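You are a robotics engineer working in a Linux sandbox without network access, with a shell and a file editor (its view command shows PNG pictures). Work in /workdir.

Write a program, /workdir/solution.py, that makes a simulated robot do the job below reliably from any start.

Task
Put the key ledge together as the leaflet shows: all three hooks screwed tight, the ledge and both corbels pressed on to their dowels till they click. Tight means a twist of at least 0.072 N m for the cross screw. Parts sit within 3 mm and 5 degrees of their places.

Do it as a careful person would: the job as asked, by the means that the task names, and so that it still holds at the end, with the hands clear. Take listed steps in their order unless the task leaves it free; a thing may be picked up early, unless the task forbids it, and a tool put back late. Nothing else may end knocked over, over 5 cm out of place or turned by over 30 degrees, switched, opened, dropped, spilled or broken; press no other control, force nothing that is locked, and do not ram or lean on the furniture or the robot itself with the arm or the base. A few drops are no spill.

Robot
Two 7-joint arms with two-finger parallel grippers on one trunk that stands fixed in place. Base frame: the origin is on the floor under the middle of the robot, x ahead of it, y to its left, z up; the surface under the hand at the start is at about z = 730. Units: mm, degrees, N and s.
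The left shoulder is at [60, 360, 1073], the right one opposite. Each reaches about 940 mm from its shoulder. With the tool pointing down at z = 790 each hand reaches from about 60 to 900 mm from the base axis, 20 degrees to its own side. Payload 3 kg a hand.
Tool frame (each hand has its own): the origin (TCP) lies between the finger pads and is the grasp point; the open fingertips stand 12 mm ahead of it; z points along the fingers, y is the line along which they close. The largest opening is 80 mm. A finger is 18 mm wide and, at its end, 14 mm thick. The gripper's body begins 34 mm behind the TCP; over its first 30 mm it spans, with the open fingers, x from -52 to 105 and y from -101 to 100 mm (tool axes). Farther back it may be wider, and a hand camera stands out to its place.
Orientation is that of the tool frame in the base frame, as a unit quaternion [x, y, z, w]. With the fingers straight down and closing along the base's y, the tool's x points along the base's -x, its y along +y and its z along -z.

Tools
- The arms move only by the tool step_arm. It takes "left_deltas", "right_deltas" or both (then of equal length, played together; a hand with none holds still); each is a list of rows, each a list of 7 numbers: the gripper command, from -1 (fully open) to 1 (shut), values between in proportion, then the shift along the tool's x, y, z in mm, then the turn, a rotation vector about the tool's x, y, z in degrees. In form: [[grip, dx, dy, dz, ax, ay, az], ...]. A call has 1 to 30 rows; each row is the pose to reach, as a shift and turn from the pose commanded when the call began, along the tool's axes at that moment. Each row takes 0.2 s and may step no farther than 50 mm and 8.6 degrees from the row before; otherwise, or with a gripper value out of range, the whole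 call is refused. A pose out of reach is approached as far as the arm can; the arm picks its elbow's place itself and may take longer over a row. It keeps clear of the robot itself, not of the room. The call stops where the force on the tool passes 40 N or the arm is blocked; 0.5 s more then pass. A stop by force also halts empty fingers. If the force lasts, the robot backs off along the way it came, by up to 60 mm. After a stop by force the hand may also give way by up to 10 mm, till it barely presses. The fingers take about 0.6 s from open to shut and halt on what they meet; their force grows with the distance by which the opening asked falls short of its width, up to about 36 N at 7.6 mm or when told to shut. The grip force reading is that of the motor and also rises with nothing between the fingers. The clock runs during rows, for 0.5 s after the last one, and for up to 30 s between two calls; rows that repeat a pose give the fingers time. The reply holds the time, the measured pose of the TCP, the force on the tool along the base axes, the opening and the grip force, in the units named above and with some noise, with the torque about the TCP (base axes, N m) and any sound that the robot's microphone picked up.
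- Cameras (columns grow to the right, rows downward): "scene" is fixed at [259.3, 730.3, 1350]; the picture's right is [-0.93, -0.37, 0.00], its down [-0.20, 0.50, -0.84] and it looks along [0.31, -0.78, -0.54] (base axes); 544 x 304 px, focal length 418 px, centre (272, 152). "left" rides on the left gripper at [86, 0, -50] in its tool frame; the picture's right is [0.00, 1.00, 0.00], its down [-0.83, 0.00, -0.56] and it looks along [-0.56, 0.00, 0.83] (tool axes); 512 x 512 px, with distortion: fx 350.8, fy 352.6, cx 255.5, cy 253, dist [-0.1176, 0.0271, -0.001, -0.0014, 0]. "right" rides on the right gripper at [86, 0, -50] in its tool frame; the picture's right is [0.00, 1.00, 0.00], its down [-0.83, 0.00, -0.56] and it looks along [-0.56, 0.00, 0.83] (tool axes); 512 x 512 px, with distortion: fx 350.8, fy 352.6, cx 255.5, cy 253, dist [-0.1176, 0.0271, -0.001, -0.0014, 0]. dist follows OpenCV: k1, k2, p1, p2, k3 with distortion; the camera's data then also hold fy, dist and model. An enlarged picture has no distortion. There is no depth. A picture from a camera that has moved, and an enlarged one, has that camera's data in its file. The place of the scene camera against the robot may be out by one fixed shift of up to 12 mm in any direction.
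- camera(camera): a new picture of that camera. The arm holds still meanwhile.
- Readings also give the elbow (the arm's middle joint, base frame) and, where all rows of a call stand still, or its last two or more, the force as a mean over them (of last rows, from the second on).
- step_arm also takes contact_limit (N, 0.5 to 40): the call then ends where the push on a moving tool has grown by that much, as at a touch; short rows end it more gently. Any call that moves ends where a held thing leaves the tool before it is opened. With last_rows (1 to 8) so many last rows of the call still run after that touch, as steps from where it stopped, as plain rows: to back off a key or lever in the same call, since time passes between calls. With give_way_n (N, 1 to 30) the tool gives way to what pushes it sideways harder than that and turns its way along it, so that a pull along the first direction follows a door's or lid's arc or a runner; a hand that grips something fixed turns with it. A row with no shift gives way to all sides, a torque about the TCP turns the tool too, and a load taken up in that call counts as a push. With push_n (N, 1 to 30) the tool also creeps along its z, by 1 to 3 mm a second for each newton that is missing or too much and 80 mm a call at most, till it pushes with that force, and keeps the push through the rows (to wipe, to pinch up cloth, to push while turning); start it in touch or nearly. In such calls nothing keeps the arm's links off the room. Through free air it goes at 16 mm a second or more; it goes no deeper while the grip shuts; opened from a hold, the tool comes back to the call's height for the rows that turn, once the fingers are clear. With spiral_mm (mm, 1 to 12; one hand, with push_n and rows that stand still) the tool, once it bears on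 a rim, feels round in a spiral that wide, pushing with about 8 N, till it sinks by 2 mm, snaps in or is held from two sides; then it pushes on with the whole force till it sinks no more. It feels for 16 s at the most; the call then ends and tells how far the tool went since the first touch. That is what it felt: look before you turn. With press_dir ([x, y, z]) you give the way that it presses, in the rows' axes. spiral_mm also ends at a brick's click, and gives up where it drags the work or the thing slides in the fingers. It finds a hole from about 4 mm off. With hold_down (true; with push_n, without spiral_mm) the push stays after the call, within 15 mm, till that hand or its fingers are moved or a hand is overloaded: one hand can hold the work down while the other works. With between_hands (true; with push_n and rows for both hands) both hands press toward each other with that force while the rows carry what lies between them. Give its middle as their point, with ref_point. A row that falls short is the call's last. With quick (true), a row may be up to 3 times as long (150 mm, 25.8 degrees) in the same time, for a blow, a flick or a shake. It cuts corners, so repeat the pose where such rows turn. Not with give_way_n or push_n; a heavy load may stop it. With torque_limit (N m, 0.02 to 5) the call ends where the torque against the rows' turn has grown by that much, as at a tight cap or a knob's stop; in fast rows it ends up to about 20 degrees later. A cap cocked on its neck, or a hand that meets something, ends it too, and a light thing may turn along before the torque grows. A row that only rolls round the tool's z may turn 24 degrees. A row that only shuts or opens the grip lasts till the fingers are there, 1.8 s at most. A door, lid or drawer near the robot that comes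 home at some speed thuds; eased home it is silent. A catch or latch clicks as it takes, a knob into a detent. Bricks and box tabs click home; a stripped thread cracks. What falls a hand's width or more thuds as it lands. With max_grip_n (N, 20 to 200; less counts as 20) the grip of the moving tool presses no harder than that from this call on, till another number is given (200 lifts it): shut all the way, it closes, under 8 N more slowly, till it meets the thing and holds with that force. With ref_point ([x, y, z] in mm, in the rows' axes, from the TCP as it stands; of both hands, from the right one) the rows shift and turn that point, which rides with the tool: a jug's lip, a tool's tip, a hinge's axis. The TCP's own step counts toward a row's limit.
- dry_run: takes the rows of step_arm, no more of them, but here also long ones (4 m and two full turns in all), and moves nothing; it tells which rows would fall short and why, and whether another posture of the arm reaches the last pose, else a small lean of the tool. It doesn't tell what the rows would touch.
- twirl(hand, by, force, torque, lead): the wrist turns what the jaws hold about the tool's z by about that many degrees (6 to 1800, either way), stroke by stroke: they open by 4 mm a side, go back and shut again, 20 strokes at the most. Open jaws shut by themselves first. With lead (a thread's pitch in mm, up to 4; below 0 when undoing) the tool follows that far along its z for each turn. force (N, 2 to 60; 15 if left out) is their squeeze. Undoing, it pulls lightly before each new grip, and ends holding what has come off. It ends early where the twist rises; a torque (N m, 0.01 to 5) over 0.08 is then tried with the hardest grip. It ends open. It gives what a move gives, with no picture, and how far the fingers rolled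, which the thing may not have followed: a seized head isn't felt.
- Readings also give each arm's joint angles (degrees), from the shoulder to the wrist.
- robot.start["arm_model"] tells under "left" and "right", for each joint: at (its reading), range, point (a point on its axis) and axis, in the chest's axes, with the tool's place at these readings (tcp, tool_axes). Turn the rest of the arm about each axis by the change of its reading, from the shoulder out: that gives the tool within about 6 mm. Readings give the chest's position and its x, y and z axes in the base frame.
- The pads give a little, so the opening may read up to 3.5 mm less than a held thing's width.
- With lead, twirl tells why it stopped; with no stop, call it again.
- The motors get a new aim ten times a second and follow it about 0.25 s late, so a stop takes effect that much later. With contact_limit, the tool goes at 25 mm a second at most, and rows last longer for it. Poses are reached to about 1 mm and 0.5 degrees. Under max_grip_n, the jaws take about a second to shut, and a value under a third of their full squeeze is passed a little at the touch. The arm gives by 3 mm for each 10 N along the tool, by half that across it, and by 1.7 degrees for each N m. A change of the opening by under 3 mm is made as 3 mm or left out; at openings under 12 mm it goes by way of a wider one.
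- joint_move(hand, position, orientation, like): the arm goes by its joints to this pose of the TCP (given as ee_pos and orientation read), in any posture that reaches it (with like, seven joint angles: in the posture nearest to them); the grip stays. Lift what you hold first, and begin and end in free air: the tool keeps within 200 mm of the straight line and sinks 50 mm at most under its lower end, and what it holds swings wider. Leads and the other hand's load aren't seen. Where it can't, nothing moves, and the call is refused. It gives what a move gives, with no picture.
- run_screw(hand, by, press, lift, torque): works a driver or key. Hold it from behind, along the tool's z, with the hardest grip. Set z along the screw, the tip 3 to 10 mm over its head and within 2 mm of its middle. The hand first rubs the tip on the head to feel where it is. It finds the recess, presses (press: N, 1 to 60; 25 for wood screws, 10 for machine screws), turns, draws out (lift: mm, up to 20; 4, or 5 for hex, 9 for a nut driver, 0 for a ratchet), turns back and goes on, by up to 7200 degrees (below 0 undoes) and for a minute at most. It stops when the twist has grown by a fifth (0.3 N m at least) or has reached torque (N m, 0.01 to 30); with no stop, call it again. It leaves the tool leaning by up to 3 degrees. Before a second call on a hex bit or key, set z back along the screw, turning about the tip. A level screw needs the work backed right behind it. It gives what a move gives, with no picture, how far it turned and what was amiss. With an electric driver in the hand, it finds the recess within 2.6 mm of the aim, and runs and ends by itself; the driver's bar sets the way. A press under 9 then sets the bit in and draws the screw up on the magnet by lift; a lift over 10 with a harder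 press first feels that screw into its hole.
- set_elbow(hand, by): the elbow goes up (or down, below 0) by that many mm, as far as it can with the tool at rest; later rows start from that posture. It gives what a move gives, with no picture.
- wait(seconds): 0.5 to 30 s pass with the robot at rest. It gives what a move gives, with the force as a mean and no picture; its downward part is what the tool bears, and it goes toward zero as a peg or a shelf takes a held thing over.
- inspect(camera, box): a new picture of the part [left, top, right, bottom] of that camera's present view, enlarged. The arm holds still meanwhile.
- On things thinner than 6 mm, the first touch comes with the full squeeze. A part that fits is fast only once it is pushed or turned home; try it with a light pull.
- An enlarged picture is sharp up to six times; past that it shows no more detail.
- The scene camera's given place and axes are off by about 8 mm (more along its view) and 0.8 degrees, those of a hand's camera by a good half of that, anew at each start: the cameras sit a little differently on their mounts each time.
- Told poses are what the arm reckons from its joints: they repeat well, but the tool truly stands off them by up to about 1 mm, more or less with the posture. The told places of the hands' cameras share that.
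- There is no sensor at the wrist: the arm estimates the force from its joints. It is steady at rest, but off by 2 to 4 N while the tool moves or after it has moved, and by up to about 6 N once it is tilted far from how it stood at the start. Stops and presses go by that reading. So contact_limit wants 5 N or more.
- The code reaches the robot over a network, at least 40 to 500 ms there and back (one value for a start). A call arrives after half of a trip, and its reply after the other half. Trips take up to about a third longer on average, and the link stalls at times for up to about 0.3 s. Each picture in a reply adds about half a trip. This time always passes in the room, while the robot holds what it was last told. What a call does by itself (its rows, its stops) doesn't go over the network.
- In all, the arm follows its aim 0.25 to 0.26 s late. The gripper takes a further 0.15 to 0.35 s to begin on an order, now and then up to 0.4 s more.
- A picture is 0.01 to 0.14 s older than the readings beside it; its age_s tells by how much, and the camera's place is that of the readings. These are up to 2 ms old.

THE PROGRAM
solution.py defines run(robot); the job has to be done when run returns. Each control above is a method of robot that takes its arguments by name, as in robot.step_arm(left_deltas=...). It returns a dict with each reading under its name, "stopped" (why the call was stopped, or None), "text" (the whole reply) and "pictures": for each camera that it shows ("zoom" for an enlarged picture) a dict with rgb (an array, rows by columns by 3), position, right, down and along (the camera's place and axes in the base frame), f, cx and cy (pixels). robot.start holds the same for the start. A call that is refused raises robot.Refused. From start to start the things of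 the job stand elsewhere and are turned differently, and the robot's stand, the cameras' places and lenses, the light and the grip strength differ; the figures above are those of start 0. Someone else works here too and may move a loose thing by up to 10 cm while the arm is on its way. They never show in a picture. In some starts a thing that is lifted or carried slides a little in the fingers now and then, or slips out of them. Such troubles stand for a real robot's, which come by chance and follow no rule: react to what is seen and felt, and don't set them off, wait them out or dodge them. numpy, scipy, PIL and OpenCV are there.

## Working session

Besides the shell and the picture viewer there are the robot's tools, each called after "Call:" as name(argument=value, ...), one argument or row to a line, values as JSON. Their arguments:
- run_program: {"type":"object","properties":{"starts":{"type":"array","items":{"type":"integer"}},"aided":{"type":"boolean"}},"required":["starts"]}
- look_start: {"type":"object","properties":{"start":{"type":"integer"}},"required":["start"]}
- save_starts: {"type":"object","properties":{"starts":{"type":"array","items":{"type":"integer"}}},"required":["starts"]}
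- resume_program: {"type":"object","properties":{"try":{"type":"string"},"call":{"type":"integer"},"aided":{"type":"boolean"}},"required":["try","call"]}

Start 0 reads:
time: 0.0
left_ee_pos: [454.7, 251.5, 1078.8]
left_orientation: [0.0, 1.0, 0.0, 0.0]
left_force: [0.0, 0.0, 0.0]
left_torque: [0.0, 0.0, 0.0]
left_finger_gap: 80.0
left_finger_force: 0.1
left_joint angles: [6.0, -24.8, 8.7, 142.7, 4.1, 61.9, 11.9]
left_elbow: [1.0, 354.0, 1394.0]
right_ee_pos: [593.2, -237.6, 1014.3]
right_orientation: [0.004, 1.0, -0.002, -0.001]
right_force: [0.0, 0.0, 0.0]
right_torque: [0.0, 0.0, 0.0]
right_finger_gap: 80.0
right_finger_force: 0.1
right_joint angles: [7.9, 3.6, 5.2, 122.9, -0.6, 53.7, 13.8]
right_elbow: [160.0, -338.9, 1383.1]
chest position: [0.1, -0.1, 1073.1]
chest axes: [[1.0, 0.0, 0.0], [0.0, 1.0, 0.0], [0.0, 0.0, 1.0]]
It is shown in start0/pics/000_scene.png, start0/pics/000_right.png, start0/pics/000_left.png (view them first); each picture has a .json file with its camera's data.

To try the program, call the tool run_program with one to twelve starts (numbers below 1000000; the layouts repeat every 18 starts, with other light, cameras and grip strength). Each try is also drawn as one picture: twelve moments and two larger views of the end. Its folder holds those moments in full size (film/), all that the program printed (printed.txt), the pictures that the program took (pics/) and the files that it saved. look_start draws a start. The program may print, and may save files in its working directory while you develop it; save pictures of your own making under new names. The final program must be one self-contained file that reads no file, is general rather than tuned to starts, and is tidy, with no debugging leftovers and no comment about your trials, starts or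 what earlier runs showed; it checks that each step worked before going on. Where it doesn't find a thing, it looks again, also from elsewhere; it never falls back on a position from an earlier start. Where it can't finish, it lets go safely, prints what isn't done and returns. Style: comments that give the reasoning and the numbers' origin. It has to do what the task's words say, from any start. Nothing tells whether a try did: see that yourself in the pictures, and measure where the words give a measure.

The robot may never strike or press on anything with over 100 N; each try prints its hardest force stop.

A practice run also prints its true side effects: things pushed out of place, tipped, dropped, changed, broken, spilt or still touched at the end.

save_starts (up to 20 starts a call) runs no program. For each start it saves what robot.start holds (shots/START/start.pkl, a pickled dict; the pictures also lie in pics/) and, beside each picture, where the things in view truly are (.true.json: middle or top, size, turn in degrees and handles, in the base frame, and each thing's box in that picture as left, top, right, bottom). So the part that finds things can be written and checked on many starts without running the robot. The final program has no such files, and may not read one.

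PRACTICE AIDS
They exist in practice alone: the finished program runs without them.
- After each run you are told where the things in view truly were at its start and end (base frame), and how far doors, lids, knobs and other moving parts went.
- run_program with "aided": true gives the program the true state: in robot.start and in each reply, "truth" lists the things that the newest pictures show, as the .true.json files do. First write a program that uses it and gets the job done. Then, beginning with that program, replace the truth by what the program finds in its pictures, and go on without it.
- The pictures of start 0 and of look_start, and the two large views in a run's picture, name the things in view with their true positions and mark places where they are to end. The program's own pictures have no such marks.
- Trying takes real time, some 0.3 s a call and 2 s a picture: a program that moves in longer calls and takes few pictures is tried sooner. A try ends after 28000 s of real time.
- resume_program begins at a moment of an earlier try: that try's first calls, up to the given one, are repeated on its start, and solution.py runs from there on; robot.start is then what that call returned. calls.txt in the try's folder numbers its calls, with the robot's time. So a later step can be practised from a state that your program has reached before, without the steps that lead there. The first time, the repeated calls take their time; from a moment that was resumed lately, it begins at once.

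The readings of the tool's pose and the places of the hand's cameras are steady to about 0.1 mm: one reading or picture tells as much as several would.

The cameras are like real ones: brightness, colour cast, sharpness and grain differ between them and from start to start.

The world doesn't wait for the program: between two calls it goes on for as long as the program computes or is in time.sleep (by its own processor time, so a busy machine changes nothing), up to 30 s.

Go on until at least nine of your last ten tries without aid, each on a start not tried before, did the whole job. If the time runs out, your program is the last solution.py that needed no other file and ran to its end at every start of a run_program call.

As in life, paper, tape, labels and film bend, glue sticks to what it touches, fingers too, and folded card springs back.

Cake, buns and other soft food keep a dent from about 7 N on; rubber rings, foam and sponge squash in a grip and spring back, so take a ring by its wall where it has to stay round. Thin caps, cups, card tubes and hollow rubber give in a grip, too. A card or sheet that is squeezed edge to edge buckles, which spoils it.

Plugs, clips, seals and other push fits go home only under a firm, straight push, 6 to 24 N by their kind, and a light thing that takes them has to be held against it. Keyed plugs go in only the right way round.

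```bash
cd /workdir; ls -laR . | head -60; cat start0/pics/*.json; nproc; free -g; python3 -c "import cv2, scipy, numpy; print(cv2.__version__, scipy.__version__, numpy.__version__)"
```

```text
.:
total 16
drwxr-xr-x  4 agent agent 4096 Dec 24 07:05 .
drwxr-xr-x 22 root  root  4096 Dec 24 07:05 ..
drwxr-xr-x  2 agent agent 4096 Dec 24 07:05 pics
drwxr-xr-x  3 agent agent 4096 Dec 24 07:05 start0

./pics:
total 8
drwxr-xr-x 2 agent agent 4096 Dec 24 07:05 .
drwxr-xr-x 4 agent agent 4096 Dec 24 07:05 ..

./start0:
total 12
drwxr-xr-x 3 agent agent 4096 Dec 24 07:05 .
drwxr-xr-x 4 agent agent 4096 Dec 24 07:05 ..
drwxr-xr-x 2 agent agent 4096 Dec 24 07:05 pics

./start0/pics:
total 964
drwxr-xr-x 2 agent agent   4096 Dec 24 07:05 .
drwxr-xr-x 3 agent agent   4096 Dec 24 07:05 ..
-rw-r--r-- 1 agent agent    273 Jan  1  1970 000_left.json
-rw-r--r-- 1 agent agent 322655 Jan  1  1970 000_left.png
-rw-r--r-- 1 agent agent    270 Jan  1  1970 000_right.json
-rw-r--r-- 1 agent agent 361101 Jan  1  1970 000_right.png
-rw-r--r-- 1 agent agent    195 Jan  1  1970 000_scene.json
-rw-r--r-- 1 agent agent 276839 Jan  1  1970 000_scene.png
{"position": [368.4, 251.5, 1129.3], "right": [-0.0001, 1.0, 0.0005], "down": [0.8274, -0.0002, 0.5616], "along": [0.5616, 0.0004, -0.8274], "f": 350.8, "cx": 255.5, "cy": 253.0, "fy": 352.6, "dist": [-0.1176, 0.0271, -0.001, -0.0014, 0], "model": "radial", "age_s": 0.088}{"position": [508.0, -236.8, 1064.9], "right": [0.0063, 1.0, -0.004], "down": [0.8285, -0.0029, 0.56], "along": [0.56, -0.0069, -0.8285], "f": 350.8, "cx": 255.5, "cy": 253.0, "fy": 352.6, "dist": [-0.1176, 0.0271, -0.001, -0.0014, 0], "model": "radial", "age_s": 0.072}{"position": [259.3, 730.3, 1350.0], "right": [-0.9305, -0.3663, 0.0], "down": [-0.1979, 0.5027, -0.8415], "along":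 [0.3082, -0.783, -0.5403], "f": 417.6, "cx": 272.0, "cy": 152.0, "age_s": 0.07}2
               total        used        free      shared  buff/cache   available
Mem:               3           0           3           0           0           3
Swap:              0           0           0
4.12.0 1.16.1 2.3.5
```

View /workdir/start0/pics/000_scene.png

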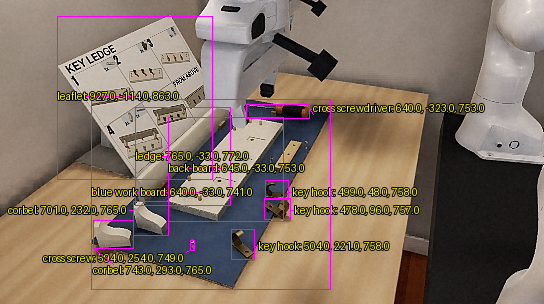

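View /workdir/start0/pics/000_left.png

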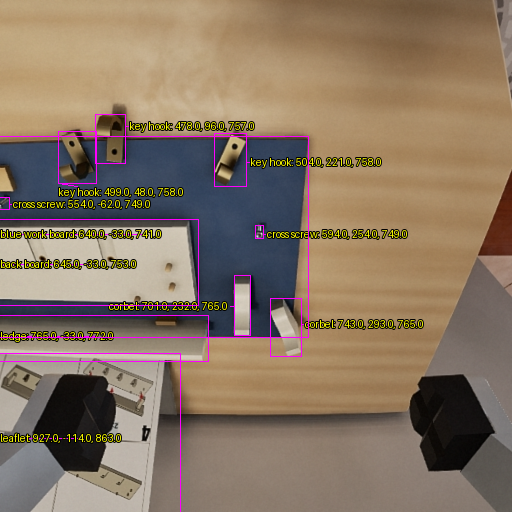

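View /workdir/start0/pics/000_right.png

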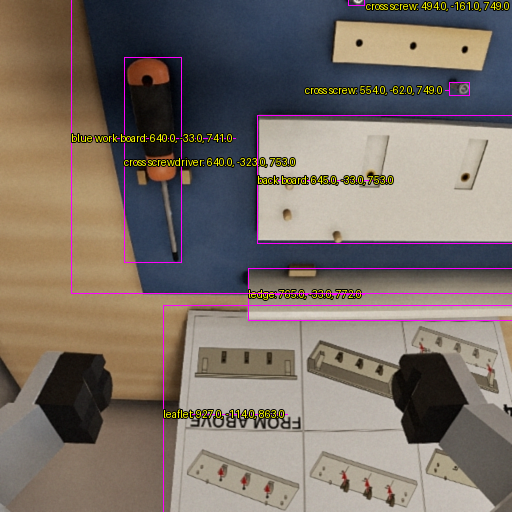

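Call:
save_starts(
  starts=[0,1,2,3,4,5,6,7,8,9,10,11,12,13,14,15,16,17],
)

```text
shots/0: start.pkl, pics/000_scene.true.json, pics/000_right.true.json, pics/000_left.true.json
shots/1: start.pkl, pics/000_scene.true.json, pics/000_right.true.json, pics/000_left.true.json
shots/2: start.pkl, pics/000_scene.true.json, pics/000_right.true.json, pics/000_left.true.json
shots/3: start.pkl, pics/000_scene.true.json, pics/000_right.true.json, pics/000_left.true.json
shots/4: start.pkl, pics/000_scene.true.json, pics/000_right.true.json, pics/000_left.true.json
shots/5: start.pkl, pics/000_scene.true.json, pics/000_right.true.json, pics/000_left.true.json
shots/6: start.pkl, pics/000_scene.true.json, pics/000_right.true.json, pics/000_left.true.json
shots/7: start.pkl, pics/000_scene.true.json, pics/000_right.true.json, pics/000_left.true.json
shots/8: start.pkl, pics/000_scene.true.json, pics/000_right.true.json, pics/000_left.true.json
shots/9: start.pkl, pics/000_scene.true.json, pics/000_right.true.json, pics/000_left.true.json
shots/10: start.pkl, pics/000_scene.true.json, pics/000_right.true.json, pics/000_left.true.json
shots/11: start.pkl, pics/000_scene.true.json, pics/000_right.true.json, pics/000_left.true.json
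shots/12: start.pkl, pics/000_scene.true.json, pics/000_right.true.json, pics/000_left.true.json
shots/13: start.pkl, pics/000_scene.true.json, pics/000_right.true.json, pics/000_left.true.json
shots/14: start.pkl, pics/000_scene.true.json, pics/000_right.true.json, pics/000_left.true.json
shots/15: start.pkl, pics/000_scene.true.json, pics/000_right.true.json, pics/000_left.true.json
shots/16: start.pkl, pics/000_scene.true.json, pics/000_right.true.json, pics/000_left.true.json
shots/17: start.pkl, pics/000_scene.true.json, pics/000_right.true.json, pics/000_left.true.json
```

Call:
look_start(
  start=1,
)

```text
time: 0.0
left_ee_pos: [461.0, 345.2, 1017.6]
left_orientation: [-0.001, 1.0, 0.0, 0.0]
left_force: [0.0, 0.0, 0.0]
left_torque: [0.0, 0.0, 0.0]
left_finger_gap: 79.9
left_finger_force: 0.1
left_joint angles: [2.0, -21.6, 0.1, 149.8, 0.1, 51.8, 2.1]
left_elbow: [21.0, 361.1, 1397.0]
right_ee_pos: [661.7, -137.7, 1064.5]
right_orientation: [0.0, 1.0, 0.0, 0.001]
right_force: [0.0, 0.0, 0.0]
right_torque: [0.0, 0.0, 0.0]
right_finger_gap: 79.9
right_finger_force: 0.1
right_joint angles: [16.0, 16.6, 4.8, 97.6, -1.5, 65.9, 21.2]
right_elbow: [220.0, -306.8, 1351.9]
chest position: [-0.1, 0.1, 1073.1]
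chest axes: [[1.0, 0.0, 0.0], [0.0, 1.0, 0.0], [0.0, 0.0, 1.0]]
pictures: runs/002_start1/pics/000_scene.png, runs/002_start1/pics/000_right.png, runs/002_start1/pics/000_left.png
```

```bash
cd /workdir; ls -R shots/0 runs; cat shots/0/pics/000_scene.true.json; echo; python3 -c "
import pickle
d=pickle.load(open('shots/0/start.pkl','rb'))
for k,v in d.items():
    if k!='pictures': print(k, v)
print({k:list(v.keys()) for k,v in d['pictures'].items()})
"
```

```text
runs:
002_start1

runs/002_start1:
pics

runs/002_start1/pics:
000_left.json
000_left.png
000_right.json
000_right.png
000_scene.json
000_scene.png

shots/0:
pics
start.pkl

shots/0/pics:
000_left.json
000_left.png
000_left.true.json
000_right.json
000_right.png
000_right.true.json
000_scene.json
000_scene.png
000_scene.true.json
{"time_s": 0.0, "things": [{"name": "key hook", "centre": [478.0, 96.0, 757.0], "size": [18.0, 48.0, 40.0], "yaw": -98.0, "tilt": 20, "foot_top_z": [730.0, 784.0], "box": [264, 198, 290, 219]}, {"name": "key hook", "centre": [504.0, 221.0, 758.0], "size": [18.0, 48.0, 40.0], "yaw": 64.0, "tilt": 0, "foot_top_z": [738.0, 778.0], "box": [231, 229, 254, 259]}, {"name": "key hook", "centre": [499.0, 48.0, 758.0], "size": [18.0, 48.0, 40.0], "yaw": 105.0, "tilt": 0, "foot_top_z": [738.0, 778.0], "box": [265, 180, 288, 199]}, {"name": "cross screw", "centre": [594.0, 254.0, 749.0], "size": [9.0, 9.0, 22.0], "yaw": -179.0, "tilt": 0, "foot_top_z": [738.0, 760.0], "box": [190, 240, 194, 250]}, {"name": "ledge", "centre": [765.0, -33.0, 772.0], "size": [420.0, 16.0, 68.0], "yaw": -90.0, "tilt": 0, "foot_top_z": [738.0, 806.0], "box": [135, 107, 230, 205]}, {"name": "cross screw", "centre": [554.0, -62.0, 749.0], "size": [9.0, 9.0, 22.0], "yaw": 174.0, "tilt": 0, "foot_top_z": [738.0, 760.0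]}, {"name": "corbel", "centre": [701.0, 232.0, 765.0], "size": [20.0, 60.0, 54.0], "yaw": -90.0, "tilt": 0, "foot_top_z": [738.0, 792.0], "box": [133, 201, 168, 235]}, {"name": "corbel", "centre": [743.0, 293.0, 765.0], "size": [20.0, 60.0, 54.0], "yaw": -65.0, "tilt": 0, "foot_top_z": [738.0, 792.0], "box": [93, 220, 133, 248]}, {"name": "cross screw", "centre": [494.0, -161.0, 749.0], "size": [9.0, 9.0, 22.0], "yaw": -174.0, "tilt": 0, "foot_top_z": [738.0, 760.0]}, {"name": "cross screwdriver", "centre": [640.0, -323.0, 753.0], "size": [204.0, 34.0, 31.0], "yaw": 0.0, "tilt": 0, "foot_top_z": [738.0, 769.0], "handles": [[584.0, -323.0, 753.0]], "box": [246, 104, 309, 118]}, {"name": "back board", "centre": [645.0, -33.0, 753.0], "size": [400.0, 120.0, 31.0], "yaw": -90.0, "tilt": 0, "foot_top_z": [738.0, 769.0], "box": [168, 117, 283, 221]}, {"name": "blue work board", "centre": [640.0, -33.0, 741.0], "size": [680.0, 310.0, 22.0], "yaw": -90.0, "tilt": 0, "foot_top_z": [730.0, 752.0], "box": [91, 99, 330, 289]}, {"name": "leaflet", "centre": [927.0, -114.0, 863.0], "size": [420.0, 193.0, 265.0], "yaw": -92.0, "tilt": 0, "foot_top_z": [730.0, 995.0], "box": [57, 16, 212, 179]}]}
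stopped None
text time: 0.0
left_ee_pos: [454.7, 251.5, 1078.8]
left_orientation: [0.0, 1.0, 0.0, 0.0]
left_force: [0.0, 0.0, 0.0]
left_torque: [0.0, 0.0, 0.0]
left_finger_gap: 80.0
left_finger_force: 0.1
left_joint angles: [6.0, -24.8, 8.7, 142.7, 4.1, 61.9, 11.9]
left_elbow: [1.0, 354.0, 1394.0]
right_ee_pos: [593.2, -237.6, 1014.3]
right_orientation: [0.004, 1.0, -0.002, -0.001]
right_force: [0.0, 0.0, 0.0]
right_torque: [0.0, 0.0, 0.0]
right_finger_gap: 80.0
right_finger_force: 0.1
right_joint angles: [7.9, 3.6, 5.2, 122.9, -0.6, 53.7, 13.8]
right_elbow: [160.0, -338.9, 1383.1]
chest position: [0.1, -0.1, 1073.1]
chest axes: [[1.0, 0.0, 0.0], [0.0, 1.0, 0.0], [0.0, 0.0, 1.0]]
time 0.0
left_ee_pos [454.7, 251.5, 1078.8]
left_orientation [0.0, 1.0, 0.0, 0.0]
left_force [0.0, 0.0, 0.0]
left_torque [0.0, 0.0, 0.0]
left_finger_gap 80.0
left_finger_force 0.1
left_joint angles [6.0, -24.8, 8.7, 142.7, 4.1, 61.9, 11.9]
left_elbow [1.0, 354.0, 1394.0]
right_ee_pos [593.2, -237.6, 1014.3]
right_orientation [0.004, 1.0, -0.002, -0.001]
right_force [0.0, 0.0, 0.0]
right_torque [0.0, 0.0, 0.0]
right_finger_gap 80.0
right_finger_force 0.1
right_joint angles [7.9, 3.6, 5.2, 122.9, -0.6, 53.7, 13.8]
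right_elbow [160.0, -338.9, 1383.1]
chest position [0.1, -0.1, 1073.1]
chest axes [[1.0, 0.0, 0.0], [0.0, 1.0, 0.0], [0.0, 0.0, 1.0]]
arm_model {'left': {'at': [6.02, -24.79, 8.67, 142.69, 4.08, 61.92, 11.94], 'range': [[-164.0, 164.0], [-99.0, 99.0], [-164.0, 164.0], [6.0, 174.0], [-164.0, 164.0], [-33.0, 179.0], [-209.0, 119.0]], 'point': [[60.0, 360.0, 0.0], [60.0, 360.0, 0.0], [-71.7, 373.9, 286.9], [0.6, 353.8, 321.1], [368.7, 269.7, 212.8], [368.7, 269.7, 212.8], [454.7, 251.5, 105.8]], 'axis': [[0.0, 0.0, -1.0], [0.1049, 0.9945, 0.0], [0.4169, -0.044, -0.9079], [0.2397, 0.9688, 0.0632], [-0.863, 0.1829, 0.4709], [0.2075, 0.9782, 0.0004], [0.0001, -0.0005, 1.0]], 'slides': [False, False, False, False, False, False, False], 'tcp': [454.7, 251.6, 5.8], 'tool_axes': [[-1.0, 0.0006, 0.0001], [0.0006, 1.0, 0.0005], [-0.0001, 0.0005, -1.0]]}, 'right': {'at': [7.87, 3.56, 5.15, 122.91, -0.64, 53.71, 13.8], 'range': [[-164.0, 164.0], [-99.0, 99.0], [-164.0, 164.0], [6.0, 174.0], [-164.0, 164.0], [-33.0, 179.0], [-209.0, 119.0]], 'point': [[60.0, -360.0, 0.0], [60.0, -360.0, 0.0], [79.5, -357.3, 315.4], [159.7, -338.7, 310.3], [508.2, -257.3, 148.5], [508.2, -257.3, 148.5], [593.5, -237.3, 41.2]], 'axis': [[0.0, 0.0, 1.0], [-0.137, 0.9906, 0.0], [0.0616, 0.0085, 0.9981], [-0.2252, 0.9743, 0.0056], [0.7829, 0.1843, -0.5942], [-0.2316, 0.9728, -0.0034], [-0.0021, -0.004, -1.0]], 'slides': [False, False, False, False, False, False, False], 'tcp': [593.3, -237.7, -58.8], 'tool_axes': [[-1.0, 0.0071, 0.0021], [0.0071, 1.0, -0.004], [-0.0021, -0.004, -1.0]]}}
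{'scene': ['position', 'right', 'down', 'along', 'f', 'cx', 'cy', 'age_s', 'rgb'], 'right': ['position', 'right', 'down', 'along', 'f', 'cx', 'cy', 'fy', 'dist', 'model', 'age_s', 'rgb'], 'left': ['position', 'right', 'down', 'along', 'f', 'cx', 'cy', 'fy', 'dist', 'model', 'age_s', 'rgb']}
```

```bash
cd /workdir; python3 -c "
import json,glob
for s in range(18):
    seen={}
    for c in ['scene','left','right']:
        d=json.load(open(f'shots/{s}/pics/000_{c}.true.json'))
        L=d if isinstance(d,list) else d.get('things',d)
        for t in L:
            t=dict(t); t.pop('box',None)
            seen[json.dumps(t)]=1
    print('---',s)
    for k in sorted(seen): print(k)
" | head -70
```

```text
--- 0
{"name": "back board", "centre": [645.0, -33.0, 753.0], "size": [400.0, 120.0, 31.0], "yaw": -90.0, "tilt": 0, "foot_top_z": [738.0, 769.0]}
{"name": "blue work board", "centre": [640.0, -33.0, 741.0], "size": [680.0, 310.0, 22.0], "yaw": -90.0, "tilt": 0, "foot_top_z": [730.0, 752.0]}
{"name": "corbel", "centre": [701.0, 232.0, 765.0], "size": [20.0, 60.0, 54.0], "yaw": -90.0, "tilt": 0, "foot_top_z": [738.0, 792.0]}
{"name": "corbel", "centre": [743.0, 293.0, 765.0], "size": [20.0, 60.0, 54.0], "yaw": -65.0, "tilt": 0, "foot_top_z": [738.0, 792.0]}
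{"name": "cross screw", "centre": [494.0, -161.0, 749.0], "size": [9.0, 9.0, 22.0], "yaw": -174.0, "tilt": 0, "foot_top_z": [738.0, 760.0]}
{"name": "cross screw", "centre": [554.0, -62.0, 749.0], "size": [9.0, 9.0, 22.0], "yaw": 174.0, "tilt": 0, "foot_top_z": [738.0, 760.0]}
{"name": "cross screw", "centre": [594.0, 254.0, 749.0], "size": [9.0, 9.0, 22.0], "yaw": -179.0, "tilt": 0, "foot_top_z": [738.0, 760.0]}
{"name": "cross screwdriver", "centre": [640.0, -323.0, 753.0], "size": [204.0, 34.0, 31.0], "yaw": 0.0, "tilt": 0, "foot_top_z": [738.0, 769.0], "handles": [[584.0, -323.0, 753.0]]}
{"name": "key hook", "centre": [478.0, 96.0, 757.0], "size": [18.0, 48.0, 40.0], "yaw": -98.0, "tilt": 20, "foot_top_z": [730.0, 784.0]}
{"name": "key hook", "centre": [499.0, 48.0, 758.0], "size": [18.0, 48.0, 40.0], "yaw": 105.0, "tilt": 0, "foot_top_z": [738.0, 778.0]}
{"name": "key hook", "centre": [504.0, 221.0, 758.0], "size": [18.0, 48.0, 40.0], "yaw": 64.0, "tilt": 0, "foot_top_z": [738.0, 778.0]}
{"name": "leaflet", "centre": [927.0, -114.0, 863.0], "size": [420.0, 193.0, 265.0], "yaw": -92.0, "tilt": 0, "foot_top_z": [730.0, 995.0]}
{"name": "ledge", "centre": [765.0, -33.0, 772.0], "size": [420.0, 16.0, 68.0], "yaw": -90.0, "tilt": 0, "foot_top_z": [738.0, 806.0]}
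--- 1
{"name": "back board", "centre": [695.0, 67.0, 753.0], "size": [400.0, 120.0, 31.0], "yaw": -90.0, "tilt": 0, "foot_top_z": [738.0, 769.0]}
{"name": "blue work board", "centre": [690.0, 67.0, 741.0], "size": [680.0, 310.0, 22.0], "yaw": -90.0, "tilt": 0, "foot_top_z": [730.0, 752.0]}
{"name": "corbel", "centre": [681.0, 393.0, 765.0], "size": [20.0, 60.0, 54.0], "yaw": 36.0, "tilt": 0, "foot_top_z": [738.0, 792.0]}
{"name": "corbel", "centre": [780.0, 390.0, 765.0], "size": [20.0, 60.0, 54.0], "yaw": -23.0, "tilt": 0, "foot_top_z": [738.0, 792.0]}
{"name": "cross screw", "centre": [527.0, 298.0, 741.0], "size": [9.0, 9.0, 22.0], "yaw": -136.0, "tilt": 0, "foot_top_z": [730.0, 752.0]}
{"name": "cross screw", "centre": [549.0, -101.0, 749.0], "size": [9.0, 9.0, 22.0], "yaw": -8.0, "tilt": 0, "foot_top_z": [738.0, 760.0]}
{"name": "cross screw", "centre": [598.0, 85.0, 749.0], "size": [9.0, 9.0, 22.0], "yaw": -13.0, "tilt": 0, "foot_top_z": [738.0, 760.0]}
{"name": "cross screwdriver", "centre": [690.0, -223.0, 753.0], "size": [204.0, 34.0, 31.0], "yaw": 0.0, "tilt": 0, "foot_top_z": [738.0, 769.0], "handles": [[634.0, -223.0, 753.0]]}
{"name": "key hook", "centre": [533.0, 9.0, 758.0], "size": [18.0, 48.0, 40.0], "yaw": 111.0, "tilt": 0, "foot_top_z": [738.0, 778.0]}
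{"name": "key hook", "centre": [549.0, 229.0, 758.0], "size": [18.0, 48.0, 40.0], "yaw": -75.0, "tilt": 0, "foot_top_z": [738.0, 778.0]}
{"name": "key hook", "centre": [610.0, 380.0, 758.0], "size": [18.0, 48.0, 40.0], "yaw": -38.0, "tilt": 0, "foot_top_z": [738.0, 778.0]}
{"name": "leaflet", "centre": [965.0, 47.0, 863.0], "size": [420.0, 193.0, 265.0], "yaw": -89.0, "tilt": 0, "foot_top_z": [730.0, 995.0]}
{"name": "ledge", "centre": [815.0, 67.0, 772.0], "size": [420.0, 16.0, 68.0], "yaw": -90.0, "tilt": 0, "foot_top_z": [738.0, 806.0]}
--- 2
{"name": "back board", "centre": [645.0, 17.0, 753.0], "size": [400.0, 120.0, 31.0], "yaw": -90.0, "tilt": 0, "foot_top_z": [738.0, 769.0]}
{"name": "blue work board", "centre": [640.0, 17.0, 741.0], "size": [680.0, 310.0, 22.0], "yaw": -90.0, "tilt": 0, "foot_top_z": [730.0, 752.0]}
{"name": "corbel", "centre": [617.0, 368.0, 763.0], "size": [20.0, 60.0, 54.0], "yaw": -139.0, "tilt": 14, "foot_top_z": [730.0, 796.0]}
{"name": "corbel", "centre": [701.0, 282.0, 765.0], "size": [20.0, 60.0, 54.0], "yaw": -90.0, "tilt": 0, "foot_top_z": [738.0, 792.0]}
{"name": "cross screw", "centre": [494.0, -176.0, 749.0], "size": [9.0, 9.0, 22.0], "yaw": 9.0, "tilt": 0, "foot_top_z": [738.0, 760.0]}
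{"name": "cross screw", "centre": [495.0, 207.0, 749.0], "size": [9.0, 9.0, 22.0], "yaw": 96.0, "tilt": 0, "foot_top_z": [738.0, 760.0]}
{"name": "cross screw", "centre": [528.0, 75.0, 749.0], "size": [9.0, 9.0, 22.0], "yaw": -141.0, "tilt": 0, "foot_top_z": [738.0, 760.0]}
{"name": "cross screwdriver", "centre": [640.0, -273.0, 753.0], "size": [204.0, 34.0, 31.0], "yaw": 0.0, "tilt": 0, "foot_top_z": [738.0, 769.0], "handles": [[584.0, -273.0, 753.0]]}
{"name": "key hook", "centre": [475.0, 63.0, 756.0], "size": [18.0, 48.0, 40.0], "yaw": -41.0, "tilt": 18, "foot_top_z": [730.0, 782.0]}
{"name": "key hook", "centre": [549.0, 317.0, 758.0], "size": [18.0, 48.0, 40.0], "yaw": 172.0, "tilt": 0, "foot_top_z": [738.0, 778.0]}
{"name": "key hook", "centre": [692.0, 362.0, 758.0], "size": [18.0, 48.0, 40.0], "yaw": -158.0, "tilt": 21, "foot_top_z": [730.0, 786.0]}
{"name": "ledge", "centre": [765.0, 17.0, 772.0], "size": [420.0, 16.0, 68.0], "yaw": -90.0, "tilt": 0, "foot_top_z": [738.0, 806.0]}
--- 3
{"name": "back board", "centre": [695.0, 67.0, 753.0], "size": [400.0, 120.0, 31.0], "yaw": -90.0, "tilt": 0, "foot_top_z": [738.0, 769.0]}
{"name": "blue work board", "centre": [690.0, 67.0, 741.0], "size": [680.0, 310.0, 22.0], "yaw": -90.0, "tilt": 0, "foot_top_z": [730.0, 752.0]}
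{"name": "corbel", "centre": [570.0, 372.0, 765.0], "size": [20.0, 60.0, 54.0], "yaw": 18.0, "tilt": 0, "foot_top_z": [738.0, 792.0]}
{"name": "corbel", "centre": [651.0, 394.0, 765.0], "size": [20.0, 60.0, 54.0], "yaw": -76.0, "tilt": 0, "foot_top_z": [738.0, 792.0]}
{"name": "cross screw", "centre": [526.0, 109.0, 741.0], "size": [9.0, 9.0, 22.0], "yaw": 18.0, "tilt": 0, "foot_top_z": [730.0, 752.0]}
{"name": "cross screw", "centre": [555.0, 121.0, 749.0], "size": [9.0, 9.0, 22.0], "yaw": -105.0, "tilt": 0, "foot_top_z": [738.0, 760.0]}
{"name": "cross screw", "centre": [601.0, 91.0, 749.0], "size": [9.0, 9.0, 22.0], "yaw": 81.0, "tilt": 0, "foot_top_z": [738.0, 760.0]}
{"name": "cross screwdriver", "centre": [690.0, -223.0, 753.0], "size": [204.0, 34.0, 31.0], "yaw": 0.0, "tilt": 0, "foot_top_z": [738.0, 769.0], "handles": [[634.0, -223.0, 753.0]]}
{"name": "key hook", "centre": [518.0, 55.0, 755.0], "size": [18.0, 48.0, 40.0], "yaw": 80.0, "tilt": 12, "foot_top_z": [730.0, 780.0]}
{"name": "key hook", "centre": [529.0, 196.0, 758.0], "size": [18.0, 48.0, 40.0], "yaw": -82.0, "tilt": 22, "foot_top_z": [730.0, 785.0]}
{"name": "key hook", "centre": [575.0, 252.0, 758.0], "size": [18.0, 48.0, 40.0], "yaw": -86.0, "tilt": 0, "foot_top_z": [738.0, 778.0]}
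{"name": "ledge", "centre": [815.0, 67.0, 772.0], "size": [420.0, 16.0, 68.0], "yaw": -90.0, "tilt": 0, "foot_top_z": [738.0, 806.0]}
--- 4
{"name": "back board", "centre": [645.0, 17.0, 753.0], "size": [400.0, 120.0, 31.0], "yaw": -90.0, "tilt": 0, "foot_top_z": [738.0, 769.0]}
{"name": "blue work board", "centre": [640.0, 17.0, 741.0], "size": [680.0, 310.0, 22.0], "yaw": -90.0, "tilt": 0, "foot_top_z": [730.0, 752.0]}
{"name": "corbel", "centre": [496.0, 237.0, 765.0], "size": [20.0, 60.0, 54.0], "yaw": -67.0, "tilt": 0, "foot_top_z": [738.0, 792.0]}
{"name": "corbel", "centre": [651.0, 336.0, 765.0], "size": [20.0, 60.0, 54.0], "yaw": 68.0, "tilt": 0, "foot_top_z": [738.0, 792.0]}
{"name": "cross screw", "centre": [492.0, -148.0, 749.0], "size": [9.0, 9.0, 22.0], "yaw": -127.0, "tilt": 0, "foot_top_z": [738.0, 760.0]}
{"name": "cross screw", "centre": [497.0, -45.0, 749.0], "size": [9.0, 9.0, 22.0], "yaw": -51.0, "tilt": 0, "foot_top_z": [738.0, 760.0]}
{"name": "cross screw", "centre": [525.0, -58.0, 749.0], "size": [9.0, 9.0, 22.0], "yaw": -90.0, "tilt": 0, "foot_top_z": [738.0, 760.0]}
{"name": "cross screwdriver", "centre": [640.0, -273.0, 753.0], "size": [204.0, 34.0, 31.0], "yaw": 0.0, "tilt": 0, "foot_top_z": [738.0, 769.0], "handles": [[584.0, -273.0, 753.0]]}
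{"name": "key hook", "centre": [525.0, 142.0, 758.0], "size": [18.0, 48.0, 40.0], "yaw": -93.0, "tilt": 0, "foot_top_z": [738.0, 778.0]}
{"name": "key hook", "centre": [539.0, 21.0, 758.0], "size": [18.0, 48.0, 40.0], "yaw": -107.0, "tilt": 0, "foot_top_z": [738.0, 778.0]}
{"name": "key hook", "centre": [558.0, 346.0, 758.0], "size": [18.0, 48.0, 40.0], "yaw": 32.0, "tilt": 0, "foot_top_z": [738.0, 778.0]}
{"name": "ledge", "centre": [765.0, 17.0, 772.0], "size": [420.0, 16.0, 68.0], "yaw": -90.0, "tilt": 0, "foot_top_z": [738.0, 806.0]}
--- 5
{"name": "back board", "centre": [645.0, -83.0, 753.0], "size": [400.0, 120.0, 31.0], "yaw": -90.0, "tilt": 0, "foot_top_z": [738.0, 769.0]}
{"name": "blue work board", "centre": [640.0, -83.0, 741.0], "size": [680.0, 310.0, 22.0], "yaw": -90.0, "tilt": 0, "foot_top_z": [730.0, 752.0]}Traceback (most recent call last):
  File "<string>", line 12, in <module>
    for k in sorted(seen): print(k)
                           ~~~~~^^^
BrokenPipeError: [Errno 32] Broken pipe
```

```bash
cd /workdir; mkdir -p dev; cat > dev/lst.py <<'E'
import json,glob,pickle,sys
for s in map(int,sys.argv[1:]):
    seen={}
    for c in ['scene','left','right']:
        d=json.load(open(f'shots/{s}/pics/000_{c}.true.json'))
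        for t in d['things']:
            seen[(t['name'],tuple(t['centre']))]=t
    b=[t for t in seen.values() if t['name']=='back board'][0]
    p=pickle.load(open(f'shots/{s}/start.pkl','rb'))
    print('---',s,'board',b['centre'],b['yaw'],'L',p['left_ee_pos'],'R',p['right_ee_pos'], 'scene',p['pictures']['scene']['position'])
    o=''
    for k in sorted(seen):
        t=seen[k]
        if t['name']=='back board': continue
        c=t['centre']
        o+=f"{t['name'].split()[-1]}({c[0]-b['centre'][0]:.0f},{c[1]-b['centre'][1]:.0f},{c[2]:.0f} y{t['yaw']:.0f}"+(f" t{t['tilt']}" if t['tilt'] else '')+") "
    print(o)
E
python3 dev/lst.py $(seq 0 17)
```

```text
--- 0 board [645.0, -33.0, 753.0] -90.0 L [454.7, 251.5, 1078.8] R [593.2, -237.6, 1014.3] scene [ 259.3  730.3 1350. ]
board(-5,0,741 y-90) corbel(56,265,765 y-90) corbel(98,326,765 y-65) screw(-151,-128,749 y-174) screw(-91,-29,749 y174) screw(-51,287,749 y-179) screwdriver(-5,-290,753 y0) hook(-167,129,757 y-98 t20) hook(-146,81,758 y105) hook(-141,254,758 y64) leaflet(282,-81,863 y-92) ledge(120,0,772 y-90) 
--- 1 board [695.0, 67.0, 753.0] -90.0 L [461.0, 345.2, 1017.6] R [661.7, -137.7, 1064.5] scene [ 307.   718.8 1453.7]
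board(-5,0,741 y-90) corbel(-14,326,765 y36) corbel(85,323,765 y-23) screw(-168,231,741 y-136) screw(-146,-168,749 y-8) screw(-97,18,749 y-13) screwdriver(-5,-290,753 y0) hook(-162,-58,758 y111) hook(-146,162,758 y-75) hook(-85,313,758 y-38) leaflet(270,-20,863 y-89) ledge(120,0,772 y-90) 
--- 2 board [645.0, 17.0, 753.0] -90.0 L [491.3, 282.2, 1075.1] R [558.7, -163.4, 1038.4] scene [  92.4  960.6 1607.3]
board(-5,0,741 y-90) corbel(-28,351,763 y-139 t14) corbel(56,265,765 y-90) screw(-151,-193,749 y9) screw(-150,190,749 y96) screw(-117,58,749 y-141) screwdriver(-5,-290,753 y0) hook(-170,46,756 y-41 t18) hook(-96,300,758 y172) hook(47,345,758 y-158 t21) ledge(120,0,772 y-90) 
--- 3 board [695.0, 67.0, 753.0] -90.0 L [409.6, 350.7, 1058.1] R [610.8, -34.4, 1067.1] scene [ 418.2  123.  1714.1]
board(-5,0,741 y-90) corbel(-125,305,765 y18) corbel(-44,327,765 y-76) screw(-169,42,741 y18) screw(-140,54,749 y-105) screw(-94,24,749 y81) screwdriver(-5,-290,753 y0) hook(-177,-12,755 y80 t12) hook(-166,129,758 y-82 t22) hook(-120,185,758 y-86) ledge(120,0,772 y-90) 
--- 4 board [645.0, 17.0, 753.0] -90.0 L [528.8, 349.4, 1038.2] R [540.2, -156.4, 1058.5] scene [ 348.6   68.8 1723.9]
board(-5,0,741 y-90) corbel(-149,220,765 y-67) corbel(6,319,765 y68) screw(-153,-165,749 y-127) screw(-148,-62,749 y-51) screw(-120,-75,749 y-90) screwdriver(-5,-290,753 y0) hook(-120,125,758 y-93) hook(-106,4,758 y-107) hook(-87,329,758 y32) ledge(120,0,772 y-90) 
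--- 5 board [645.0, -83.0, 753.0] -90.0 L [500.7, 175.5, 1001.5] R [588.2, -162.0, 1059.5] scene [ 282.8  642.6 1392.6]
board(-5,0,741 y-90) corbel(20,316,765 y86) corbel(105,345,765 y-8 t16) screw(-155,-92,749 y-53) screw(-113,31,749 y36) screw(-94,310,749 y128) screwdriver(-5,-290,753 y0) hook(-167,29,758 y60) hook(-120,125,758 y-93) hook(12,365,750 y-53) leaflet(279,15,863 y-91) ledge(120,0,772 y-90) 
--- 6 board [645.0, -133.0, 753.0] -90.0 L [647.1, 239.0, 1033.9] R [446.5, -289.3, 1034.9] scene [ 252.5   82.4 1729.5]
board(-5,0,741 y-90) corbel(-27,288,765 y-104) corbel(60,369,740 y-64 t90) screw(-135,-174,749 y-97) screw(-122,16,749 y70) screwdriver(-5,-290,753 y0) hook(-164,-67,758 y108) hook(-164,80,758 y98) hook(124,278,758 y129) ledge(120,0,772 y-90) 
--- 7 board [645.0, -133.0, 753.0] -90.0 L [509.7, 267.1, 989.0] R [464.4, -231.4, 981.5] scene [ 353.   -17.8 1720.6]
board(-5,0,741 y-90) corbel(110,337,765 y128) corbel(140,275,765 y79) screw(-169,-152,741 y-123) screw(-155,-12,749 y60) screw(-125,10,749 y89) screwdriver(-5,-290,753 y0) hook(-130,242,758 y163) hook(-86,308,758 y-124) hook(39,371,750 y47) ledge(120,0,772 y-90) 
--- 8 board [645.0, -33.0, 753.0] -90.0 L [450.4, 264.7, 991.5] R [512.0, -157.5, 1026.6] scene [ 227.2   13.  1662.1]
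board(-5,0,741 y-90) corbel(49,317,765 y108) corbel(191,246,740 y142 t90) screw(-168,-141,741 y116) screw(-147,8,749 y-54) screw(-95,31,749 y36) screwdriver(-5,-290,753 y0) hook(-157,57,758 y146) hook(-138,127,758 y54) hook(-91,-44,758 y171) ledge(120,0,772 y-90) 
--- 9 board [745.0, -83.0, 753.0] -90.0 L [527.0, 349.1, 1071.2] R [608.9, -163.6, 1009.4] scene [ 557.2  725.8 1375.6]
board(-5,0,741 y-90) corbel(-15,368,757 y128) corbel(105,301,765 y177) screw(-131,-187,749 y113) screw(-127,92,749 y-37) screw(-102,12,749 y-40) screwdriver(-5,-290,753 y0) hook(-142,50,758 y-88) hook(-139,299,758 y131) hook(-41,311,758 y-70) ledge(120,0,772 y-90) 
--- 10 board [645.0, -133.0, 753.0] -90.0 L [497.7, 242.9, 1063.6] R [615.5, -279.7, 1076.4] scene [ 237.5   16.2 1672.8]
board(-5,0,741 y-90) corbel(-93,320,765 y36) corbel(131,264,765 y-36) screw(-167,96,741 y-50) screw(-163,128,741 y18) screwdriver(-5,-290,753 y0) hook(-145,178,758 y-30) hook(-143,251,758 y70) hook(-120,125,758 y-93) leaflet(281,57,863 y-87) ledge(120,0,772 y-90) 
--- 11 board [695.0, -83.0, 753.0] -90.0 L [578.3, 324.5, 1060.4] R [541.0, -184.5, 986.1] scene [ 455.4   45.4 1753.2]
board(-5,0,741 y-90) corbel(-58,331,765 y-165) corbel(11,356,762 y-43 t12) screw(-158,-48,749 y-75) screw(-152,14,749 y-17) screw(-133,153,749 y61) screwdriver(-5,-290,753 y0) hook(-167,-104,758 y92) hook(-144,-179,758 y-168) hook(-142,244,758 y107) ledge(120,0,772 y-90) 
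--- 12 board [645.0, -133.0, 753.0] -90.0 L [550.7, 232.8, 1084.0] R [582.4, -244.6, 1055.7] scene [ 340.2  -79.7 1708.9]
board(-5,0,741 y-90) corbel(-63,307,765 y-32) corbel(26,324,765 y-62) screw(-164,111,741 y128) screw(-121,29,749 y137) screw(-120,60,749 y-73) screwdriver(-5,-290,753 y0) hook(-148,151,758 y86) hook(-132,239,758 y-165) hook(125,295,758 y5) leaflet(274,20,863 y-87) ledge(120,0,772 y-90) 
--- 13 board [645.0, -33.0, 753.0] -90.0 L [538.4, 290.3, 1030.7] R [658.8, -221.2, 1072.7] scene [ 239.9   14.9 1684.9]
board(-5,0,741 y-90) corbel(-39,339,765 y169) corbel(62,376,740 y-15 t90) screwdriver(-5,-290,753 y0) hook(-129,249,758 y-99) hook(-120,65,758 y-88) hook(-120,125,758 y-93) leaflet(278,-18,863 y-93) ledge(120,0,772 y-90) 
--- 14 board [695.0, 17.0, 753.0] -90.0 L [537.0, 343.8, 1006.5] R [575.4, -173.7, 1048.1] scene [ 385.   738.6 1390.1]
board(-5,0,741 y-90) corbel(5,329,765 y113) corbel(83,334,765 y-48) screw(-170,-190,741 y-100) screw(-135,168,749 y75) screw(-94,25,749 y-73) screwdriver(-5,-290,753 y0) hook(-204,176,738 y-15 t93) hook(-164,27,758 y-79 t22) hook(-92,299,758 y-50) ledge(120,0,772 y-90) 
--- 15 board [695.0, 17.0, 753.0] -90.0 L [569.8, 376.5, 1006.2] R [557.7, -101.8, 994.8] scene [ 435.   801.6 1348.7]
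board(-5,0,741 y-90) corbel(-171,258,763 y127 t13) corbel(-71,325,765 y77) screw(-142,148,749 y43) screw(-127,86,749 y-49) screw(-95,31,749 y-111) screwdriver(-5,-290,753 y0) hook(-176,-135,755 y119 t12) hook(-165,5,758 y104) hook(98,348,757 y-145 t18) ledge(120,0,772 y-90) 
--- 16 board [645.0, -83.0, 753.0] -90.0 L [620.9, 217.6, 1001.6] R [566.4, -245.6, 1029.8] scene [  57.3  602.9 1347.6]
board(-5,0,741 y-90) corbel(-118,319,765 y-47) corbel(56,305,765 y-74) screw(-165,-97,741 y-178) screw(-145,-162,749 y-170) screw(-121,26,749 y-138) screwdriver(-5,-290,753 y0) hook(-171,-37,756 y143 t17) hook(-155,-201,758 y124) hook(103,372,750 y-73) leaflet(290,-85,863 y-90) ledge(120,0,772 y-90) 
--- 17 board [695.0, 17.0, 753.0] -90.0 L [429.2, 342.2, 1062.4] R [616.9, -128.8, 1059.0] scene [ 469.8  321.9 1714. ]
board(-5,0,741 y-90) corbel(-156,266,765 y142) corbel(-9,311,765 y-89) screw(-159,-182,749 y-1) screw(-157,-81,749 y-11) screw(-83,-18,749 y-43) screwdriver(-5,-290,753 y0) hook(-201,106,738 y176 t93) hook(-101,52,758 y87) hook(125,258,758 y-23) ledge(120,0,772 y-90) 
```

```bash
cd /workdir; python3 -c "
from PIL import Image
W=Image.new('RGB',(544*3,304*4))
for i in range(12):
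    W.paste(Image.open(f'shots/{i}/pics/000_scene.png'),(544*(i%3),304*(i//3)))
W.save('dev/m.png')
"
```

```text
(no output)
```

View /workdir/dev/m.png

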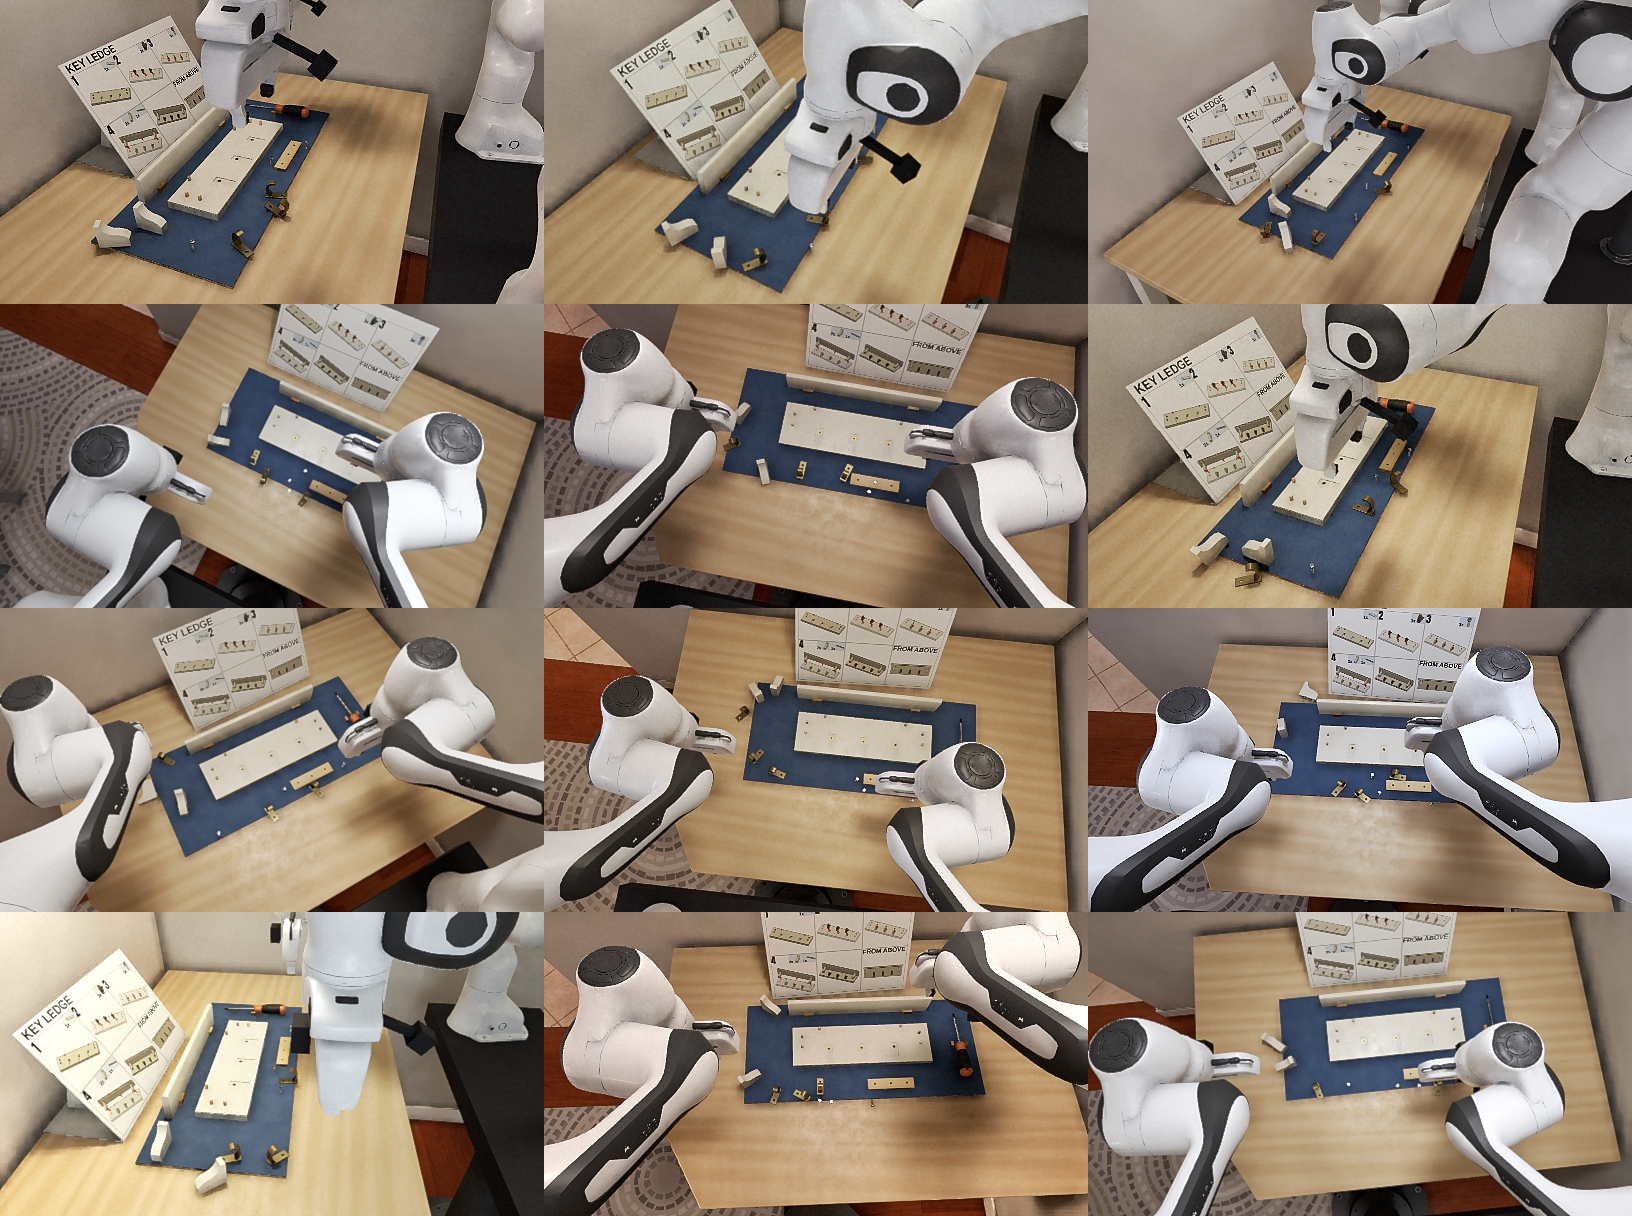

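```bash
cd /workdir; cat > dev/base.py <<'E'
import numpy as np, cv2, json, pickle
from scipy.spatial.transform import Rotation as Rot

DOWN = np.array([[-1.0, 0, 0], [0, 1, 0], [0, 0, -1]])
CAM_AT = np.array([86.0, 0, -50])
CAM_ALONG = np.array([-0.5616, 0, 0.8274])

def rot(axis, deg):
    a = np.array({'x': (1, 0, 0), 'y': (0, 1, 0), 'z': (0, 0, 1)}[axis] if isinstance(axis, str) else axis, float)
    return Rot.from_rotvec(a / np.linalg.norm(a) * np.radians(deg)).as_matrix()

class Arm:
    def __init__(s, robot, name, shared):
        s.robot, s.name, s.sh = robot, name, shared
        r = shared['last']
        s.p = np.array(r[name + '_ee_pos'], float)
        s.R = Rot.from_quat(r[name + '_orientation']).as_matrix()
        s.grip = -1.0 if r[name + '_finger_gap'] > 78 else 1.0
    def get(s, k): return s.sh['last'][s.name + '_' + k]
    def pos(s): return np.array(s.get('ee_pos'), float)
    def ori(s): return Rot.from_quat(s.get('orientation')).as_matrix()
    def sync(s): s.p, s.R = s.pos(), s.ori()
    def note(s, r):
        if s.name + '_ee_pos' in r: s.sh['last'] = r
        return r
    def rows(s, poses, grip=None, **kw):
        if grip is not None: s.grip = grip
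        rows = []
        for p, R in poses:
            rows.append([s.grip] + list(map(float, s.R.T @ (p - s.p))) + list(map(float, Rot.from_matrix(s.R.T @ R).as_rotvec(degrees=True))))
        r = s.note(s.robot.step_arm(**{s.name + '_deltas': rows}, **kw))
        if r['stopped'] or kw.get('push_n') or kw.get('give_way_n'): s.sync()
        else: s.p, s.R = np.array(poses[-1][0], float), poses[-1][1]
        return r
    def go(s, p=None, R=None, step=40, astep=8, grip=None, hold=0, **kw):
        p = s.p if p is None else np.array(p, float); R = s.R if R is None else R
        p0, R0 = s.p.copy(), s.R.copy()
        rv = Rot.from_matrix(R0.T @ R).as_rotvec()
        n = max(1, int(np.ceil(max(np.linalg.norm(p - p0) / step, np.degrees(np.linalg.norm(rv)) / astep))))
        poses = [(p0 + (p - p0) * k / n, R0 @ Rot.from_rotvec(rv * k / n).as_matrix()) for k in range(1, n + 1)]
        poses += [poses[-1]] * hold
        for i in range(0, len(poses), 20):
            r = s.rows(poses[i:i + 20], grip, **kw)
            if r['stopped']:
                print('STOP', s.name, r['stopped']); break
        return r
    def gap(s, mm, **kw):
        return s.rows([(s.p, s.R)], grip=float(np.clip(1 - mm / 40, -1, 1)), **kw)
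    def look(s, target, dist, R):
        p = np.array(target, float) - R @ CAM_ALONG * dist - R @ CAM_AT
        return s.go(p, R)
    def pic(s):
        return s.note(s.robot.camera(camera=s.name))['pictures'][s.name]
    def zoom(s, box):
        return s.note(s.robot.inspect(camera=s.name, box=[int(b) for b in box]))['pictures']['zoom']

def setup(robot):
    sh = {'last': robot.start}
    return Arm(robot, 'left', sh), Arm(robot, 'right', sh)
def save(name, pic):
    cv2.imwrite(name + '.png', pic['rgb'][:, :, ::-1])
E
cat > dev/t1.py <<'E'
def run(robot):
    L, R = setup(robot)
    print(robot.start.get('truth'))
    print([a for a in dir(robot) if not a.startswith('_')])
    r = R.look([900, -114, 863], 400, rot('y', -20) @ DOWN)
    print(r['text']); print(r.keys(), r['pictures'].keys())
    p = R.pic()
    for b in [(60,100,230,270),(170,100,340,270),(290,100,460,270),(60,240,230,410),(170,240,340,410),(290,240,460,410)]:
        z = R.zoom(b)
    print({k:(v if k!='rgb' else v.shape) for k,v in z.items()})
    r = R.look([645, -160, 753], 220, rot('y', 20) @ DOWN); R.pic()
    r = R.look([640, -323, 753], 260, rot('y', 30) @ DOWN); R.pic()
    r = R.look([494, -161, 753], 160, DOWN); R.pic(); R.zoom((206,206,306,306))
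    r = L.look([504, 221, 758], 170, DOWN); L.pic(); L.zoom((176,176,336,336))
    r = L.look([720, 260, 758], 200, DOWN); L.pic()
    r = L.look([720, 260, 758], 220, rot('z',-70)@DOWN); L.pic()
    r = L.look([670, 110, 758], 200, rot('z',-70)@DOWN); L.pic()
    r = L.look([490, 70, 758], 200, rot('z',-70)@DOWN); L.pic()
    print(r['text'])
E
cat dev/base.py dev/t1.py > solution.py
```

```text
(no output)
```

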